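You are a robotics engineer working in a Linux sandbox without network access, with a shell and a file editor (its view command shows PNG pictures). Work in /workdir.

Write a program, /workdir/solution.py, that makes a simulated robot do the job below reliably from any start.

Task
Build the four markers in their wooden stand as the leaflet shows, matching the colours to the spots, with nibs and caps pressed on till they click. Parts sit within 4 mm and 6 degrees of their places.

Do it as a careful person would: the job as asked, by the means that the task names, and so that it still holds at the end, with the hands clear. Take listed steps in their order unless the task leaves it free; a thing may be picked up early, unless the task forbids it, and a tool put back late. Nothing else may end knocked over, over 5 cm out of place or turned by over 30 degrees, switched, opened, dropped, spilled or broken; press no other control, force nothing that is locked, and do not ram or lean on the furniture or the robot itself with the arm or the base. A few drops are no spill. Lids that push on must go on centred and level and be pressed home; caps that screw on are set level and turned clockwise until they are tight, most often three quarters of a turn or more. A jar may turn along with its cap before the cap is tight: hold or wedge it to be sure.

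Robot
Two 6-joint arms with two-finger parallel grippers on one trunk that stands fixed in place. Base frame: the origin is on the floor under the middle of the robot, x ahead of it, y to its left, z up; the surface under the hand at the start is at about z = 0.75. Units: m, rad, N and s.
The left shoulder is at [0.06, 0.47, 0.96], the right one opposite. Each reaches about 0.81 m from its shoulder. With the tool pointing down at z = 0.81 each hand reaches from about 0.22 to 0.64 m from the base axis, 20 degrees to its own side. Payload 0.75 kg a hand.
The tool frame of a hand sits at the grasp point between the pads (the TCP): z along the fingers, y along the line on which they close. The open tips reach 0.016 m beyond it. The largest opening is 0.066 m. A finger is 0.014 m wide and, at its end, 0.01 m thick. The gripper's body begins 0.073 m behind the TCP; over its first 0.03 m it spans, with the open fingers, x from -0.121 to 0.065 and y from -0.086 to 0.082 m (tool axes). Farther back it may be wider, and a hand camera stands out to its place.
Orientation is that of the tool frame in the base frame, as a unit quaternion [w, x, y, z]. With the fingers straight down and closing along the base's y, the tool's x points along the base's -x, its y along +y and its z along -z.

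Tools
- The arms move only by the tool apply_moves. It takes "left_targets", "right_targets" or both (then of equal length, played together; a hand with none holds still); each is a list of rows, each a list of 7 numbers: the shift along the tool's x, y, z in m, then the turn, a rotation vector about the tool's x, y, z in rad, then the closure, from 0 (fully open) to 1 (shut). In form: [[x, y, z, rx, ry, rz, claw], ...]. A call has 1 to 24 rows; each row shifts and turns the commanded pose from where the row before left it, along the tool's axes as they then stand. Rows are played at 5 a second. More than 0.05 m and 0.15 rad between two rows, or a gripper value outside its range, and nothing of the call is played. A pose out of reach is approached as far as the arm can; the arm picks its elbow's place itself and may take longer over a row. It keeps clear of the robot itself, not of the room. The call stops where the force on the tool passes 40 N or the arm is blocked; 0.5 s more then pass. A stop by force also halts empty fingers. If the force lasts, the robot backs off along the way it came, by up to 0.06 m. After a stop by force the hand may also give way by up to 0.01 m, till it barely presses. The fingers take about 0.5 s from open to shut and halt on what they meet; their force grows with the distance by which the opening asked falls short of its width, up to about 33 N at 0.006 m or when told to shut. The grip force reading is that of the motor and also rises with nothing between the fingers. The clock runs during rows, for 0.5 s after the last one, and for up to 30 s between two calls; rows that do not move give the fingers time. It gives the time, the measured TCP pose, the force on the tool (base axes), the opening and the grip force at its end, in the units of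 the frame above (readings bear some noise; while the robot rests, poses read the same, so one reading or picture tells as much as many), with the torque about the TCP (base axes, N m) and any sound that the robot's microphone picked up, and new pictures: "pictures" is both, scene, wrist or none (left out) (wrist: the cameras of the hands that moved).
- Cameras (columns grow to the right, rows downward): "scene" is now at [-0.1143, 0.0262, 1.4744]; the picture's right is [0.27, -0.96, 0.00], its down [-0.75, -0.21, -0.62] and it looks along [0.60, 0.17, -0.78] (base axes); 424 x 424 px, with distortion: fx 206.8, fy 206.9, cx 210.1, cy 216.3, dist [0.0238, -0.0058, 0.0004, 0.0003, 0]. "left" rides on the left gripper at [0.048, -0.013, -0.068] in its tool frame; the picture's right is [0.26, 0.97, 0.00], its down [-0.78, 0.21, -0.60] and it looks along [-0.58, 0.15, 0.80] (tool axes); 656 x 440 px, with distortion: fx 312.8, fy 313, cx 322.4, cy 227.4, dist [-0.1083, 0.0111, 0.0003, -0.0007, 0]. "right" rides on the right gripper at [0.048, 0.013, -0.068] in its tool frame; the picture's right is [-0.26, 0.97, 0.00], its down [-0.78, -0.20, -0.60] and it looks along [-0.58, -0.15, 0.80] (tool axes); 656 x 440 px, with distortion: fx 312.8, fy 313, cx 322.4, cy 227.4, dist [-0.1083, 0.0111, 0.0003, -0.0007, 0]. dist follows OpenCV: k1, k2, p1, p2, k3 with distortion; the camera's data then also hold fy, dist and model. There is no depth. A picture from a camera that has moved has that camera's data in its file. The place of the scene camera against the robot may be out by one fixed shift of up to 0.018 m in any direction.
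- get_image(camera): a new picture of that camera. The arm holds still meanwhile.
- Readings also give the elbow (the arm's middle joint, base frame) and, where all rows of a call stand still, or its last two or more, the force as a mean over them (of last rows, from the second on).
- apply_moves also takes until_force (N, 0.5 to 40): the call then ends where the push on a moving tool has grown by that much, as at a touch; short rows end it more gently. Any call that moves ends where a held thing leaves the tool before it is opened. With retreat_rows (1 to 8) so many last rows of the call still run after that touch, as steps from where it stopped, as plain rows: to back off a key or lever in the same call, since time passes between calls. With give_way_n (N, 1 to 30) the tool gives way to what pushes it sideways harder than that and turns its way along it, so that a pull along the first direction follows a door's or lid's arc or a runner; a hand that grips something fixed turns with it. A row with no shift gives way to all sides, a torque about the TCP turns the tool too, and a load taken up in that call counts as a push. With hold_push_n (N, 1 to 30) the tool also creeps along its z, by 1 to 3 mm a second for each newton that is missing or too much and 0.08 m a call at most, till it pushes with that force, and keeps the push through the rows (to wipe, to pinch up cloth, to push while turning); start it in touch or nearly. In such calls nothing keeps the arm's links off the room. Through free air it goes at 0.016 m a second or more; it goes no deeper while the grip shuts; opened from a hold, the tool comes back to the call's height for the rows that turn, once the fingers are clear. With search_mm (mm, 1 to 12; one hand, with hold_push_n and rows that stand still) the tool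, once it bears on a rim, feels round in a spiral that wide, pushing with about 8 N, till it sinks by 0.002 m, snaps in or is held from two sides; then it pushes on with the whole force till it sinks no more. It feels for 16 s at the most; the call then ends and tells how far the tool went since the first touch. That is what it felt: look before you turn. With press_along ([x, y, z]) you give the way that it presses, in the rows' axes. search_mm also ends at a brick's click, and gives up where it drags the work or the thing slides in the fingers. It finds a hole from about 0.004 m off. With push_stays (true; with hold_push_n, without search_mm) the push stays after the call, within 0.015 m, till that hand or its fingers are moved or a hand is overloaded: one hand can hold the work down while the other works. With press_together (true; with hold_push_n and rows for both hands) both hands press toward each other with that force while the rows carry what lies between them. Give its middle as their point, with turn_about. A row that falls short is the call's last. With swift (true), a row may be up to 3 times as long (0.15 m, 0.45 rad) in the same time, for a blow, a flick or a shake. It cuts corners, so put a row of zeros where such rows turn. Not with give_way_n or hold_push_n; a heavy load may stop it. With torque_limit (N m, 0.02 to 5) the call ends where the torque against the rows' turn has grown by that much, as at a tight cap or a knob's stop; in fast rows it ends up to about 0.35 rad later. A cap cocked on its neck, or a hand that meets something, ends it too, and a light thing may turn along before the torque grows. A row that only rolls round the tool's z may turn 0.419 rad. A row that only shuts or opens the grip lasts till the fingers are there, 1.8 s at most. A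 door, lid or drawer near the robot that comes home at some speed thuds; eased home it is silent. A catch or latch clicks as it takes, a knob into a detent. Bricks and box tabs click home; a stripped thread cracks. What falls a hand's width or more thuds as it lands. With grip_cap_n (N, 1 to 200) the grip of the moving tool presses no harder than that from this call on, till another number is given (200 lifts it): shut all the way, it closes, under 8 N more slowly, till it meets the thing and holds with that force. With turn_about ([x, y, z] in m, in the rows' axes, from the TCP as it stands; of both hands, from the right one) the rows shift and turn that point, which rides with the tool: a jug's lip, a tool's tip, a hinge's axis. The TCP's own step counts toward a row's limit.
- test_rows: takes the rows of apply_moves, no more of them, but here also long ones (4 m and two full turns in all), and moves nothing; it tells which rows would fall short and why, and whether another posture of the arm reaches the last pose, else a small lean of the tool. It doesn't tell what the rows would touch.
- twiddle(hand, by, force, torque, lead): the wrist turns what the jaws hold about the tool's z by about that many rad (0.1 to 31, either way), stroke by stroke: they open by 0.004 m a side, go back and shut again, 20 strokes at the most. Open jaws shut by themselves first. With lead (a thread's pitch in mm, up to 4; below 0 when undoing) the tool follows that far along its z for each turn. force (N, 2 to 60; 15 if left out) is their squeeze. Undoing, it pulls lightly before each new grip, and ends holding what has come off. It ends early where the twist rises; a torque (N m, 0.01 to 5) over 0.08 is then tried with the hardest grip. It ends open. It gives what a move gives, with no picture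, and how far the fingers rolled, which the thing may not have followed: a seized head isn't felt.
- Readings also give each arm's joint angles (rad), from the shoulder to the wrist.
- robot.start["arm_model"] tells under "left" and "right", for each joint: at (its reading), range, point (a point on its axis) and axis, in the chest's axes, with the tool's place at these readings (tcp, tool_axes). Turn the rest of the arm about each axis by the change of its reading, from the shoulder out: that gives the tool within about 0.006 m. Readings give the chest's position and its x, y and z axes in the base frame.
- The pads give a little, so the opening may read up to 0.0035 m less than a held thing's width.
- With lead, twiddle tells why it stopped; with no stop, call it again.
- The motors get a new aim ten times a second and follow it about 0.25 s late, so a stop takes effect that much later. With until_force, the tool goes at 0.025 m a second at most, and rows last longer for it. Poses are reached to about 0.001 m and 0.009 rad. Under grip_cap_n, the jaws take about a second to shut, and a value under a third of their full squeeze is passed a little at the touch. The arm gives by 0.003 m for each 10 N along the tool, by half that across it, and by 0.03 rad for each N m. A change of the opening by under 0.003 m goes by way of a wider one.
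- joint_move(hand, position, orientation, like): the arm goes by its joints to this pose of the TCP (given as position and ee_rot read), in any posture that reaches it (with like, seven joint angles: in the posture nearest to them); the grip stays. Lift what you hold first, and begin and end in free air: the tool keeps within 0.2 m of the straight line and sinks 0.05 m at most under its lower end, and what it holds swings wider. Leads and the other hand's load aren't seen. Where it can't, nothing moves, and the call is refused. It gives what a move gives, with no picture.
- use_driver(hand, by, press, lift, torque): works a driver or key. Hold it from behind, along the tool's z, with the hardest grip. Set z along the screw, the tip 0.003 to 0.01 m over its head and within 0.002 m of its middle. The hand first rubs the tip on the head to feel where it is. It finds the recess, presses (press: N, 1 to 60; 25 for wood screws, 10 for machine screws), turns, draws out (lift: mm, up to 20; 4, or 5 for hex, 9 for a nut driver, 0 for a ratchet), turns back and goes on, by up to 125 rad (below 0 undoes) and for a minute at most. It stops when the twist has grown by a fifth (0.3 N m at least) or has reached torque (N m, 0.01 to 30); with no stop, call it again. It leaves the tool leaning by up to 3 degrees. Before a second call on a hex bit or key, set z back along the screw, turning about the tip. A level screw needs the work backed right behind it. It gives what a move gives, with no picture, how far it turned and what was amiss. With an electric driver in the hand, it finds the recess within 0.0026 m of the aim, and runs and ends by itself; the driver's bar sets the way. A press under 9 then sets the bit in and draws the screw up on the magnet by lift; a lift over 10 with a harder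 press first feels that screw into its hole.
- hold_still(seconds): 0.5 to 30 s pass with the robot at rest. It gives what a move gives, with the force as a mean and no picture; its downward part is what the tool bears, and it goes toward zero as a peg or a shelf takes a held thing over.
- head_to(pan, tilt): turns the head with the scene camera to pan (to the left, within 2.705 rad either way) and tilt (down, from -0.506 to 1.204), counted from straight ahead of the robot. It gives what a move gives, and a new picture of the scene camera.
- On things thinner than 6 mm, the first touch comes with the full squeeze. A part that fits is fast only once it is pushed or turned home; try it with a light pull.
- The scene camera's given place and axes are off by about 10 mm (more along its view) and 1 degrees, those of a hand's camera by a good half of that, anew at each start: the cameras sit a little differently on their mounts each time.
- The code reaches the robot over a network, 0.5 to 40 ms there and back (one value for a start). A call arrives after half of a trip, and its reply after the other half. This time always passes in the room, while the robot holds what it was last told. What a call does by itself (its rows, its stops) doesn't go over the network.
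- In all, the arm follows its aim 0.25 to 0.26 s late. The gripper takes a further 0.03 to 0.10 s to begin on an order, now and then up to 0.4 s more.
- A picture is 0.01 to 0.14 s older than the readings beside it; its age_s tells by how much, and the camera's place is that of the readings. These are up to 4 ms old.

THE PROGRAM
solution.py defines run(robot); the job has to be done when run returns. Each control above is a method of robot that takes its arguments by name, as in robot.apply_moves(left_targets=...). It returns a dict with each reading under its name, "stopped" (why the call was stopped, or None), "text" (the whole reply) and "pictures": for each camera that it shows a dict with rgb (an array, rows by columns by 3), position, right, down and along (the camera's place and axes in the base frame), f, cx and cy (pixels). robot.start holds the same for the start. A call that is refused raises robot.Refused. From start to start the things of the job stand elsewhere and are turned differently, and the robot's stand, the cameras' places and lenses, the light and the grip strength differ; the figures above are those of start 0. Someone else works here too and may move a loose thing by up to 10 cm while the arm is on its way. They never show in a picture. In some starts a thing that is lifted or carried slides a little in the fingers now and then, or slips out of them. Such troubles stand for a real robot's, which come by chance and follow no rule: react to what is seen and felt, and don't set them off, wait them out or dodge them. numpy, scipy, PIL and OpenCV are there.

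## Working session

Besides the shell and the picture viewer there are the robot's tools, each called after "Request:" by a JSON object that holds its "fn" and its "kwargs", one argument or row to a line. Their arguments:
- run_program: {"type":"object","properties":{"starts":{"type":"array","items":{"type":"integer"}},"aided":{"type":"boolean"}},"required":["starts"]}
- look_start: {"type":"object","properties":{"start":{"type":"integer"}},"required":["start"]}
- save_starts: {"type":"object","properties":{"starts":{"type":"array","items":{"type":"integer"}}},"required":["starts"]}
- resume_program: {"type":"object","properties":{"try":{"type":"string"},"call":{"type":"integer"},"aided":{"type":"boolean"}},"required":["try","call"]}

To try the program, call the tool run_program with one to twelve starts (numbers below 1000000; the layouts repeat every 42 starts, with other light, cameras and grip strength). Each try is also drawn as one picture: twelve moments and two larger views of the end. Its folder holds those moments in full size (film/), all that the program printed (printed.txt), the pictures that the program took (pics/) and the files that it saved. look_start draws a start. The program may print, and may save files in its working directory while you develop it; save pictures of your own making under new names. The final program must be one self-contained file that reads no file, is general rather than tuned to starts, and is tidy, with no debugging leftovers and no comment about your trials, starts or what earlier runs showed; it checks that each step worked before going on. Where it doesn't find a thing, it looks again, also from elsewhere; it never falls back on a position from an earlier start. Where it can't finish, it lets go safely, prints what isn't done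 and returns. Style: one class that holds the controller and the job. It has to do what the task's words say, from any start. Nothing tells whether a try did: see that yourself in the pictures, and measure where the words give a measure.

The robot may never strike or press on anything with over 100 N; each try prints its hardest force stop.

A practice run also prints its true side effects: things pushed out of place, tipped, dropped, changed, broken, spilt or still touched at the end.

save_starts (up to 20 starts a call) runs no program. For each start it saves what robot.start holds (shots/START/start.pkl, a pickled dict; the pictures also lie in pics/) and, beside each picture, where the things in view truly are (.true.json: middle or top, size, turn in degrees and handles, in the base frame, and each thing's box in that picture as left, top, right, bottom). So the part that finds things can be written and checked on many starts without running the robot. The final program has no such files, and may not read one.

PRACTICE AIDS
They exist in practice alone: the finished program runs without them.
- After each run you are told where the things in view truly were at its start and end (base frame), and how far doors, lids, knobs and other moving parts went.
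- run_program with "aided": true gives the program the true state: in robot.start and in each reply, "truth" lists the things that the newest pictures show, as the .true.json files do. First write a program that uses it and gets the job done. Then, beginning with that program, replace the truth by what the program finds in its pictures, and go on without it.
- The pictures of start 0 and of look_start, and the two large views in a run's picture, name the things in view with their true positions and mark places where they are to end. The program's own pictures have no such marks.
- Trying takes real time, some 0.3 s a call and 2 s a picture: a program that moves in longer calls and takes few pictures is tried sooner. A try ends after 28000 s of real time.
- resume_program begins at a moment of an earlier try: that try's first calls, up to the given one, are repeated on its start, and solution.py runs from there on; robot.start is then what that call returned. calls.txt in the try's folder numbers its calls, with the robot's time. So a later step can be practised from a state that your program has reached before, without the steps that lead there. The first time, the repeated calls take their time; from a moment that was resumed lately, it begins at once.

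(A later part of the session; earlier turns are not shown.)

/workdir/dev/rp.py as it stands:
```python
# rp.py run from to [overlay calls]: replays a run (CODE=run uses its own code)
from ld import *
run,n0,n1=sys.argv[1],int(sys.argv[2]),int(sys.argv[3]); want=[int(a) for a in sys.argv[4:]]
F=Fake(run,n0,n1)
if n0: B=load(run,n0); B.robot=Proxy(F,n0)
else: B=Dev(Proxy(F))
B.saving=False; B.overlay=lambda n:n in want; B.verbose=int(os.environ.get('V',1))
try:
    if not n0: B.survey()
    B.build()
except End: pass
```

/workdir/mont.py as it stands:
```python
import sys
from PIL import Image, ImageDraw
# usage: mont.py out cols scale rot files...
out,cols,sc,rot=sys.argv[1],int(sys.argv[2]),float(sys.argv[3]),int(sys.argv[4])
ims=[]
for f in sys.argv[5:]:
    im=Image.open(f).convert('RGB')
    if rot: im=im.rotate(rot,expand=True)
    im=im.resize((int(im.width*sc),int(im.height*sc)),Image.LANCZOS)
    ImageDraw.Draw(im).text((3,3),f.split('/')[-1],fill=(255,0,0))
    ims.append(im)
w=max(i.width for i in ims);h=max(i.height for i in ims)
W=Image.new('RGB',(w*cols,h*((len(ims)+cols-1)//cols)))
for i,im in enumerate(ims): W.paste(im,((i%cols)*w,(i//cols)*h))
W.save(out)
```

Request:
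{"fn": "run_program", "kwargs": {
  "starts": [1,6,38,15,43,51,27,32],
  "aided": true
}}

```text
start 1: the program ran to its end; ended at 84 s after 61 calls; force stops 0; side effects: none; picture: runs/021_start1/film.png
truly, at the start (base frame, m): marker stand middle [0.362, 0.208, 0.768], turned 16.0 degrees; orange marker barrel middle [0.312, 0.425, 0.775], turned -90.0 degrees; orange ink cartridge middle [0.37, -0.005, 0.802], turned -90.0 degrees; purple marker barrel middle [0.312, 0.516, 0.775], turned -86.0 degrees; purple ink cartridge middle [0.37, -0.105, 0.802], turned -90.0 degrees; green marker barrel middle [0.312, 0.375, 0.775], turned -90.0 degrees; green ink cartridge middle [0.37, 0.045, 0.802], turned -90.0 degrees; blue marker barrel middle [0.312, 0.475, 0.775], turned -90.0 degrees; blue ink cartridge middle [0.37, -0.055, 0.802], turned -90.0 degrees; marker nib middle [0.31, 0.045, 0.797], turned -90.0 degrees; orange round cap middle [0.25, -0.105, 0.789], turned -90.0 degrees; marker nib middle [0.31, -0.005, 0.797], turned -90.0 degrees; purple round cap middle [0.25, -0.055, 0.789], turned -90.0 degrees; marker nib middle [0.31, -0.055, 0.797], turned -90.0 degrees; green round cap middle [0.25, -0.005, 0.789], turned -90.0 degrees; marker nib middle [0.31, -0.105, 0.797], turned -90.0 degrees
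truly, at the end (base frame, m): marker stand middle [0.362, 0.208, 0.768], turned 16.0 degrees; orange marker barrel middle [0.312, 0.425, 0.775], turned -90.0 degrees; orange ink cartridge middle [0.37, -0.005, 0.802], turned -90.0 degrees; purple marker barrel middle [0.312, 0.516, 0.775], turned -86.0 degrees; purple ink cartridge middle [0.37, -0.105, 0.802], turned -90.0 degrees; green marker barrel middle [0.312, 0.375, 0.775], turned -90.0 degrees; green ink cartridge middle [0.37, 0.045, 0.802], turned -90.0 degrees; blue marker barrel middle [0.312, 0.475, 0.775], turned -90.0 degrees; blue ink cartridge middle [0.37, -0.055, 0.802], turned -90.0 degrees; marker nib middle [0.31, 0.045, 0.797], turned -90.0 degrees; orange round cap middle [0.25, -0.105, 0.789], turned -90.0 degrees; marker nib middle [0.31, -0.005, 0.797], turned -90.0 degrees; purple round cap middle [0.25, -0.055, 0.789], turned -90.0 degrees; marker nib middle [0.31, -0.055, 0.797], turned -90.0 degrees; green round cap middle [0.25, -0.005, 0.789], turned -90.0 degrees; marker nib middle [0.31, -0.105, 0.797], turned -90.0 degrees
SUMMARY ['pics 12 stan e[4.7 1.9 0.0] orbarr e[2.8 3.0 0.2] pubarr e[2.7 4.8 -1.1] grbarr e[3.1 2.4 0.4] blbarr e[2.9 3.7 0.0]']
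t=84 calls=61 cpu=20

start 6: the program ran to its end; ended at 74 s after 53 calls; force stops 0; side effects: none; picture: runs/021_start6/film.png
truly, at the start (base frame, m): marker stand middle [0.561, 0.089, 0.768], turned 165.0 degrees; orange marker barrel middle [0.51, 0.328, 0.775], turned -83.0 degrees; orange ink cartridge middle [0.57, -0.105, 0.802], turned -90.0 degrees; purple marker barrel middle [0.512, 0.425, 0.775], turned -90.0 degrees; purple ink cartridge middle [0.57, -0.205, 0.802], turned -90.0 degrees; green marker barrel middle [0.512, 0.275, 0.775], turned -90.0 degrees; green ink cartridge middle [0.57, -0.055, 0.802], turned -90.0 degrees; blue marker barrel middle [0.512, 0.375, 0.775], turned -90.0 degrees; blue ink cartridge middle [0.57, -0.155, 0.802], turned -90.0 degrees; marker nib middle [0.51, -0.055, 0.797], turned -90.0 degrees; orange round cap middle [0.45, -0.205, 0.789], turned -90.0 degrees; marker nib middle [0.51, -0.105, 0.797], turned -90.0 degrees; purple round cap middle [0.45, -0.155, 0.789], turned -90.0 degrees; marker nib middle [0.51, -0.155, 0.797], turned -90.0 degrees; green round cap middle [0.45, -0.105, 0.789], turned -90.0 degrees; marker nib middle [0.51, -0.205, 0.797], turned -90.0 degrees
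truly, at the end (base frame, m): marker stand middle [0.561, 0.089, 0.768], turned 165.0 degrees; orange marker barrel middle [0.51, 0.328, 0.775], turned -83.0 degrees; orange ink cartridge middle [0.57, -0.105, 0.802], turned -90.0 degrees; purple marker barrel middle [0.512, 0.425, 0.775], turned -90.0 degrees; purple ink cartridge middle [0.57, -0.205, 0.802], turned -90.0 degrees; green marker barrel middle [0.512, 0.275, 0.775], turned -90.0 degrees; green ink cartridge middle [0.57, -0.055, 0.802], turned -90.0 degrees; blue marker barrel middle [0.512, 0.375, 0.775], turned -90.0 degrees; blue ink cartridge middle [0.57, -0.155, 0.802], turned -90.0 degrees; marker nib middle [0.51, -0.055, 0.797], turned -90.0 degrees; orange round cap middle [0.45, -0.205, 0.789], turned -90.0 degrees; marker nib middle [0.51, -0.105, 0.797], turned -90.0 degrees; purple round cap middle [0.45, -0.155, 0.789], turned -90.0 degrees; marker nib middle [0.51, -0.155, 0.797], turned -90.0 degrees; green round cap middle [0.45, -0.105, 0.789], turned -90.0 degrees; marker nib middle [0.51, -0.205, 0.797], turned -90.0 degrees
SUMMARY ['pics 11 stan e[-0.1 -1.4 -0.0] orbarr e[1.6 0.6 -2.4] pubarr e[1.5 -0.5 -1.1] grbarr e[0.7 -1.3 -0.2] blbarr e[1.2 -0.9 -0.3]']
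t=74 calls=53 cpu=20

start 38: the program ran to its end; ended at 62 s after 43 calls; force stops 0; side effects: none; picture: runs/021_start38/film.png
truly, at the start (base frame, m): marker stand middle [0.57, -0.004, 0.768], turned 138.0 degrees; orange marker barrel middle [0.511, 0.211, 0.775], turned -89.0 degrees; orange ink cartridge middle [0.57, -0.205, 0.802], turned -90.0 degrees; purple marker barrel middle [0.512, 0.325, 0.775], turned -90.0 degrees; purple ink cartridge middle [0.57, -0.305, 0.802], turned -90.0 degrees; green marker barrel middle [0.512, 0.175, 0.775], turned -90.0 degrees; green ink cartridge middle [0.57, -0.155, 0.802], turned -90.0 degrees; blue marker barrel middle [0.51, 0.282, 0.775], turned -92.0 degrees; blue ink cartridge middle [0.57, -0.255, 0.802], turned -90.0 degrees; marker nib middle [0.51, -0.155, 0.797], turned -90.0 degrees; orange round cap middle [0.45, -0.305, 0.789], turned -90.0 degrees; marker nib middle [0.51, -0.205, 0.797], turned -90.0 degrees; purple round cap middle [0.45, -0.255, 0.789], turned -90.0 degrees; marker nib middle [0.51, -0.255, 0.797], turned -90.0 degrees; green round cap middle [0.45, -0.205, 0.789], turned -90.0 degrees; marker nib middle [0.51, -0.305, 0.797], turned -90.0 degrees
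truly, at the end (base frame, m): marker stand middle [0.57, -0.004, 0.768], turned 138.0 degrees; orange marker barrel middle [0.511, 0.211, 0.775], turned -89.0 degrees; orange ink cartridge middle [0.57, -0.205, 0.802], turned -90.0 degrees; purple marker barrel middle [0.512, 0.325, 0.775], turned -90.0 degrees; purple ink cartridge middle [0.57, -0.305, 0.802], turned -90.0 degrees; green marker barrel middle [0.512, 0.175, 0.775], turned -90.0 degrees; green ink cartridge middle [0.57, -0.155, 0.802], turned -90.0 degrees; blue marker barrel middle [0.51, 0.282, 0.775], turned -92.0 degrees; blue ink cartridge middle [0.57, -0.255, 0.802], turned -90.0 degrees; marker nib middle [0.51, -0.155, 0.797], turned -90.0 degrees; orange round cap middle [0.45, -0.305, 0.789], turned -90.0 degrees; marker nib middle [0.51, -0.205, 0.797], turned -90.0 degrees; purple round cap middle [0.45, -0.255, 0.789], turned -90.0 degrees; marker nib middle [0.51, -0.255, 0.797], turned -90.0 degrees; green round cap middle [0.45, -0.205, 0.789], turned -90.0 degrees; marker nib middle [0.51, -0.305, 0.797], turned -90.0 degrees
SUMMARY ['pics 9 stan e[12.5 -8.5 0.0] orbarr e[14.1 -7.3 -0.4] pubarr e[14.9 -7.4 -0.3] grbarr e[13.8 -8.0 0.1] blbarr e[14.6 -7.1 -0.1]']
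t=62 calls=43 cpu=19

start 15: the program ran to its end; ended at 70 s after 45 calls; force stops 0; side effects: none; picture: runs/021_start15/film.png
truly, at the start (base frame, m): marker stand middle [0.288, 0.229, 0.768], turned -104.0 degrees; orange marker barrel middle [0.362, 0.425, 0.775], turned -90.0 degrees; orange ink cartridge middle [0.42, -0.005, 0.802], turned -90.0 degrees; purple marker barrel middle [0.364, 0.516, 0.775], turned -84.0 degrees; purple ink cartridge middle [0.42, -0.105, 0.802], turned -90.0 degrees; green marker barrel middle [0.357, 0.383, 0.775], turned -94.0 degrees; green ink cartridge middle [0.42, 0.045, 0.802], turned -90.0 degrees; blue marker barrel middle [0.362, 0.475, 0.775], turned -90.0 degrees; blue ink cartridge middle [0.42, -0.055, 0.802], turned -90.0 degrees; marker nib middle [0.36, 0.045, 0.797], turned -90.0 degrees; orange round cap middle [0.3, -0.105, 0.789], turned -90.0 degrees; marker nib middle [0.36, -0.005, 0.797], turned -90.0 degrees; purple round cap middle [0.3, -0.055, 0.789], turned -90.0 degrees; marker nib middle [0.36, -0.055, 0.797], turned -90.0 degrees; green round cap middle [0.3, -0.005, 0.789], turned -90.0 degrees; marker nib middle [0.36, -0.105, 0.797], turned -90.0 degrees
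truly, at the end (base frame, m): marker stand middle [0.288, 0.229, 0.768], turned -104.0 degrees; orange marker barrel middle [0.362, 0.425, 0.775], turned -90.0 degrees; orange ink cartridge middle [0.42, -0.005, 0.802], turned -90.0 degrees; purple marker barrel middle [0.364, 0.516, 0.775], turned -84.0 degrees; purple ink cartridge middle [0.42, -0.105, 0.802], turned -90.0 degrees; green marker barrel middle [0.357, 0.383, 0.775], turned -94.0 degrees; green ink cartridge middle [0.42, 0.045, 0.802], turned -90.0 degrees; blue marker barrel middle [0.362, 0.475, 0.775], turned -90.0 degrees; blue ink cartridge middle [0.42, -0.055, 0.802], turned -90.0 degrees; marker nib middle [0.36, 0.045, 0.797], turned -90.0 degrees; orange round cap middle [0.3, -0.105, 0.789], turned -90.0 degrees; marker nib middle [0.36, -0.005, 0.797], turned -90.0 degrees; purple round cap middle [0.3, -0.055, 0.789], turned -90.0 degrees; marker nib middle [0.36, -0.055, 0.797], turned -90.0 degrees; green round cap middle [0.3, -0.005, 0.789], turned -90.0 degrees; marker nib middle [0.36, -0.105, 0.797], turned -90.0 degrees
SUMMARY ['pics 9 stan e[7.2 7.2 0.3] orbarr e[11.7 -18.7 8.4] pubarr e[20.6 -6.3 -2.5] grbarr e[23.3 -10.3 -11.5] blbarr e[20.0 -9.1 -2.5]']
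t=70 calls=45 cpu=26

start 43: the program ran to its end; ended at 66 s after 47 calls; force stops 0; side effects: none; picture: runs/021_start43/film.png
truly, at the start (base frame, m): marker stand middle [0.362, 0.207, 0.768], turned 16.0 degrees; orange marker barrel middle [0.312, 0.425, 0.775], turned -90.0 degrees; orange ink cartridge middle [0.37, -0.005, 0.802], turned -90.0 degrees; purple marker barrel middle [0.312, 0.516, 0.775], turned -86.0 degrees; purple ink cartridge middle [0.37, -0.105, 0.802], turned -90.0 degrees; green marker barrel middle [0.312, 0.375, 0.775], turned -90.0 degrees; green ink cartridge middle [0.37, 0.045, 0.802], turned -90.0 degrees; blue marker barrel middle [0.312, 0.475, 0.775], turned -90.0 degrees; blue ink cartridge middle [0.37, -0.055, 0.802], turned -90.0 degrees; marker nib middle [0.31, 0.045, 0.797], turned -90.0 degrees; orange round cap middle [0.25, -0.105, 0.789], turned -90.0 degrees; marker nib middle [0.31, -0.005, 0.797], turned -90.0 degrees; purple round cap middle [0.25, -0.055, 0.789], turned -90.0 degrees; marker nib middle [0.31, -0.055, 0.797], turned -90.0 degrees; green round cap middle [0.25, -0.005, 0.789], turned -90.0 degrees; marker nib middle [0.31, -0.105, 0.797], turned -90.0 degrees
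truly, at the end (base frame, m): marker stand middle [0.362, 0.207, 0.768], turned 16.0 degrees; orange marker barrel middle [0.312, 0.425, 0.775], turned -90.0 degrees; orange ink cartridge middle [0.37, -0.005, 0.802], turned -90.0 degrees; purple marker barrel middle [0.312, 0.516, 0.775], turned -86.0 degrees; purple ink cartridge middle [0.37, -0.105, 0.802], turned -90.0 degrees; green marker barrel middle [0.312, 0.375, 0.775], turned -90.0 degrees; green ink cartridge middle [0.37, 0.045, 0.802], turned -90.0 degrees; blue marker barrel middle [0.312, 0.475, 0.775], turned -90.0 degrees; blue ink cartridge middle [0.37, -0.055, 0.802], turned -90.0 degrees; marker nib middle [0.31, 0.045, 0.797], turned -90.0 degrees; orange round cap middle [0.25, -0.105, 0.789], turned -90.0 degrees; marker nib middle [0.31, -0.005, 0.797], turned -90.0 degrees; purple round cap middle [0.25, -0.055, 0.789], turned -90.0 degrees; marker nib middle [0.31, -0.055, 0.797], turned -90.0 degrees; green round cap middle [0.25, -0.005, 0.789], turned -90.0 degrees; marker nib middle [0.31, -0.105, 0.797], turned -90.0 degrees
SUMMARY ['pics 9 stan e[3.4 1.3 -0.0] orbarr e[2.1 1.4 -0.0] pubarr e[1.1 2.2 0.0] grbarr e[2.3 0.8 0.3] blbarr e[1.5 1.4 0.4]']
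t=66 calls=47 cpu=18

start 51: the program ran to its end; ended at 66 s after 47 calls; force stops 0; side effects: none; picture: runs/021_start51/film.png
truly, at the start (base frame, m): marker stand middle [0.394, 0.144, 0.768], turned 28.0 degrees; orange marker barrel middle [0.362, 0.375, 0.775], turned -90.0 degrees; orange ink cartridge middle [0.42, -0.055, 0.802], turned -90.0 degrees; purple marker barrel middle [0.362, 0.475, 0.775], turned -90.0 degrees; purple ink cartridge middle [0.42, -0.155, 0.802], turned -90.0 degrees; green marker barrel middle [0.356, 0.329, 0.775], turned -93.0 degrees; green ink cartridge middle [0.42, -0.005, 0.802], turned -90.0 degrees; blue marker barrel middle [0.357, 0.416, 0.775], turned -94.0 degrees; blue ink cartridge middle [0.42, -0.105, 0.802], turned -90.0 degrees; marker nib middle [0.36, -0.005, 0.797], turned -90.0 degrees; orange round cap middle [0.3, -0.155, 0.789], turned -90.0 degrees; marker nib middle [0.36, -0.055, 0.797], turned -90.0 degrees; purple round cap middle [0.3, -0.105, 0.789], turned -90.0 degrees; marker nib middle [0.36, -0.105, 0.797], turned -90.0 degrees; green round cap middle [0.3, -0.055, 0.789], turned -90.0 degrees; marker nib middle [0.36, -0.155, 0.797], turned -90.0 degrees
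truly, at the end (base frame, m): marker stand middle [0.394, 0.144, 0.768], turned 28.0 degrees; orange marker barrel middle [0.362, 0.375, 0.775], turned -90.0 degrees; orange ink cartridge middle [0.42, -0.055, 0.802], turned -90.0 degrees; purple marker barrel middle [0.362, 0.475, 0.775], turned -90.0 degrees; purple ink cartridge middle [0.42, -0.155, 0.802], turned -90.0 degrees; green marker barrel middle [0.356, 0.329, 0.775], turned -93.0 degrees; green ink cartridge middle [0.42, -0.005, 0.802], turned -90.0 degrees; blue marker barrel middle [0.357, 0.416, 0.775], turned -94.0 degrees; blue ink cartridge middle [0.42, -0.105, 0.802], turned -90.0 degrees; marker nib middle [0.36, -0.005, 0.797], turned -90.0 degrees; orange round cap middle [0.3, -0.155, 0.789], turned -90.0 degrees; marker nib middle [0.36, -0.055, 0.797], turned -90.0 degrees; purple round cap middle [0.3, -0.105, 0.789], turned -90.0 degrees; marker nib middle [0.36, -0.105, 0.797], turned -90.0 degrees; green round cap middle [0.3, -0.055, 0.789], turned -90.0 degrees; marker nib middle [0.36, -0.155, 0.797], turned -90.0 degrees
SUMMARY ['pics 9 stan e[-3.4 -1.4 -0.0] orbarr e[-2.4 -1.5 0.7] pubarr e[-1.9 -1.2 0.6] grbarr e[-1.2 4.8 -7.0] blbarr e[-2.0 -1.1 0.8]']
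t=66 calls=47 cpu=19

start 27: the program ran to its end; ended at 66 s after 47 calls; force stops 0; side effects: none; picture: runs/021_start27/film.png
truly, at the start (base frame, m): marker stand middle [0.46, 0.192, 0.768], turned 5.0 degrees; orange marker barrel middle [0.464, 0.333, 0.775], turned -86.0 degrees; orange ink cartridge middle [0.52, -0.105, 0.802], turned -90.0 degrees; purple marker barrel middle [0.459, 0.412, 0.775], turned -91.0 degrees; purple ink cartridge middle [0.52, -0.205, 0.802], turned -90.0 degrees; green marker barrel middle [0.455, 0.287, 0.775], turned -94.0 degrees; green ink cartridge middle [0.52, -0.055, 0.802], turned -90.0 degrees; blue marker barrel middle [0.462, 0.375, 0.775], turned -90.0 degrees; blue ink cartridge middle [0.52, -0.155, 0.802], turned -90.0 degrees; marker nib middle [0.46, -0.055, 0.797], turned -90.0 degrees; orange round cap middle [0.4, -0.205, 0.789], turned -90.0 degrees; marker nib middle [0.46, -0.105, 0.797], turned -90.0 degrees; purple round cap middle [0.4, -0.155, 0.789], turned -90.0 degrees; marker nib middle [0.46, -0.155, 0.797], turned -90.0 degrees; green round cap middle [0.4, -0.105, 0.789], turned -90.0 degrees; marker nib middle [0.46, -0.205, 0.797], turned -90.0 degrees
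truly, at the end (base frame, m): marker stand middle [0.46, 0.192, 0.768], turned 5.0 degrees; orange marker barrel middle [0.464, 0.333, 0.775], turned -86.0 degrees; orange ink cartridge middle [0.52, -0.105, 0.802], turned -90.0 degrees; purple marker barrel middle [0.459, 0.412, 0.775], turned -91.0 degrees; purple ink cartridge middle [0.52, -0.205, 0.802], turned -90.0 degrees; green marker barrel middle [0.455, 0.287, 0.775], turned -94.0 degrees; green ink cartridge middle [0.52, -0.055, 0.802], turned -90.0 degrees; blue marker barrel middle [0.462, 0.375, 0.775], turned -90.0 degrees; blue ink cartridge middle [0.52, -0.155, 0.802], turned -90.0 degrees; marker nib middle [0.46, -0.055, 0.797], turned -90.0 degrees; orange round cap middle [0.4, -0.205, 0.789], turned -90.0 degrees; marker nib middle [0.46, -0.105, 0.797], turned -90.0 degrees; purple round cap middle [0.4, -0.155, 0.789], turned -90.0 degrees; marker nib middle [0.46, -0.155, 0.797], turned -90.0 degrees; green round cap middle [0.4, -0.105, 0.789], turned -90.0 degrees; marker nib middle [0.46, -0.205, 0.797], turned -90.0 degrees
SUMMARY ['pics 9 stan e[6.6 -4.1 0.1] orbarr e[8.0 -4.1 0.1] pubarr e[8.8 -3.8 0.1] grbarr e[8.0 -3.7 -0.1] blbarr e[8.7 -3.7 0.1]']
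t=66 calls=47 cpu=19

start 32: the program ran to its end; ended at 63 s after 45 calls; force stops 0; side effects: none; picture: runs/021_start32/film.png
truly, at the start (base frame, m): marker stand middle [0.48, 0.182, 0.768], turned 48.0 degrees; orange marker barrel middle [0.457, 0.38, 0.775], turned -94.0 degrees; orange ink cartridge middle [0.52, -0.055, 0.802], turned -90.0 degrees; purple marker barrel middle [0.454, 0.475, 0.775], turned -89.0 degrees; purple ink cartridge middle [0.52, -0.155, 0.802], turned -90.0 degrees; green marker barrel middle [0.458, 0.325, 0.775], turned -98.0 degrees; green ink cartridge middle [0.52, -0.005, 0.802], turned -90.0 degrees; blue marker barrel middle [0.463, 0.432, 0.775], turned -96.0 degrees; blue ink cartridge middle [0.52, -0.105, 0.802], turned -90.0 degrees; marker nib middle [0.46, -0.005, 0.797], turned -90.0 degrees; orange round cap middle [0.4, -0.155, 0.789], turned -90.0 degrees; marker nib middle [0.46, -0.055, 0.797], turned -90.0 degrees; purple round cap middle [0.4, -0.105, 0.789], turned -90.0 degrees; marker nib middle [0.46, -0.105, 0.797], turned -90.0 degrees; green round cap middle [0.4, -0.055, 0.789], turned -90.0 degrees; marker nib middle [0.46, -0.155, 0.797], turned -90.0 degrees
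truly, at the end (base frame, m): marker stand middle [0.48, 0.182, 0.768], turned 48.0 degrees; orange marker barrel middle [0.457, 0.38, 0.775], turned -94.0 degrees; orange ink cartridge middle [0.52, -0.055, 0.802], turned -90.0 degrees; purple marker barrel middle [0.454, 0.475, 0.775], turned -89.0 degrees; purple ink cartridge middle [0.52, -0.155, 0.802], turned -90.0 degrees; green marker barrel middle [0.458, 0.325, 0.775], turned -98.0 degrees; green ink cartridge middle [0.52, -0.005, 0.802], turned -90.0 degrees; blue marker barrel middle [0.463, 0.432, 0.775], turned -96.0 degrees; blue ink cartridge middle [0.52, -0.105, 0.802], turned -90.0 degrees; marker nib middle [0.46, -0.005, 0.797], turned -90.0 degrees; orange round cap middle [0.4, -0.155, 0.789], turned -90.0 degrees; marker nib middle [0.46, -0.055, 0.797], turned -90.0 degrees; purple round cap middle [0.4, -0.105, 0.789], turned -90.0 degrees; marker nib middle [0.46, -0.105, 0.797], turned -90.0 degrees; green round cap middle [0.4, -0.055, 0.789], turned -90.0 degrees; marker nib middle [0.46, -0.155, 0.797], turned -90.0 degrees
SUMMARY ['pics 9 stan e[3.4 0.8 0.0] orbarr e[3.5 1.0 0.7] pubarr e[4.5 1.1 0.9] grbarr e[3.3 0.8 0.8] blbarr e[3.7 0.9 0.8]']
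t=63 calls=45 cpu=19
```

```bash
cd /workdir/dev; cat ../runs/021_start15/dev.txt; cat ../runs/021_start38/dev.txt; rm -f /tmp/o*.jpg; python rp.py 021_start15 0 45 $(seq 1 45) >/dev/null; ls /tmp/o*.jpg; cd ..; python mont.py /tmp/m.png 3 0.5 0 /tmp/o*.jpg
```

```text
 #10 look r jump[0.0 0.0 0.0] miss []  
 #16 look l jump[1.9 -16.5 -9.0] miss ['grcap', 'nib', 'blcart', 'orcart']  
 #19 look l jump[-4.0 0.7 -2.3] miss []  stan e[3.1 -7.7 -0.0] z0 t0
 #23 look r jump[-0.1 -7.9 -4.1] miss ['orcap', 'nib', 'nib', 'nib', 'nib', 'pucart', 'blcart', 'orcart', 'grcart']  stan e[8.9 -7.9 0.0] z0 t0
 #27 look r jump[11.1 2.3 1.5] miss []  stan e[13.3 -8.9 0.1] z0 t0
 #30 look r jump[-1.8 -2.4 3.8] miss ['pubarr', 'grbarr']  stan e[3.2 9.7 0.2] z0 t0
 #36 look l jump[0.0 0.0 0.0] miss ['orbarr', 'pubarr', 'blbarr', 'pucap', 'grcap', 'grcart']  stan e[3.2 9.7 0.2] z0 t0
 #41 look l jump[3.5 -0.1 1.0] miss []  stan e[10.7 6.1 0.2] z0 t0
 #45 look l jump[-1.1 3.4 1.2] miss ['blcap', 'nib', 'nib', 'nib', 'pucart', 'blcart', 'orcart', 'grcart']  stan e[7.2 7.2 0.3] z0 t0
SURVEYED t=70
SUMMARY ['pics 9 stan e[7.2 7.2 0.3] orbarr e[11.7 -18.7 8.4] pubarr e[20.6 -6.3 -2.5] grbarr e[23.3 -10.3 -11.5] blbarr e[20.0 -9.1 -2.5]']
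t=70 calls=45 cpu=26
 #9 look r jump[0.0 0.0 0.0] miss []  
 #14 look l jump[-0.2 -7.6 11.7] miss []  
 #17 look l jump[-1.3 -5.1 1.6] miss []  stan e[9.9 -9.9 0.0] z0 t0
 #21 look r jump[-2.0 0.2 -0.9] miss []  stan e[11.3 -9.2 -0.0] z0 t0
 #26 look r jump[2.0 1.0 -0.6] miss []  stan e[12.2 -8.1 -0.0] z0 t0
 #30 look r jump[-0.3 0.2 0.6] miss []  stan e[12.5 -7.8 0.0] z0 t0
 #36 look l jump[0.7 -0.0 -1.6] miss []  stan e[13.2 -9.0 0.0] z0 t0
 #40 look l jump[-1.1 -0.7 0.0] miss []  stan e[12.3 -8.4 0.0] z0 t0
 #43 look l jump[0.2 0.2 0.4] miss []  stan e[12.5 -8.5 0.0] z0 t0
SURVEYED t=62
SUMMARY ['pics 9 stan e[12.5 -8.5 0.0] orbarr e[14.1 -7.3 -0.4] pubarr e[14.9 -7.4 -0.3] grbarr e[13.8 -8.0 0.1] blbarr e[14.6 -7.1 -0.1]']
t=62 calls=43 cpu=19
/tmp/o010.jpg
/tmp/o016.jpg
/tmp/o019.jpg
/tmp/o023.jpg
/tmp/o027.jpg
/tmp/o030.jpg
/tmp/o036.jpg
/tmp/o041.jpg
/tmp/o045.jpg
```

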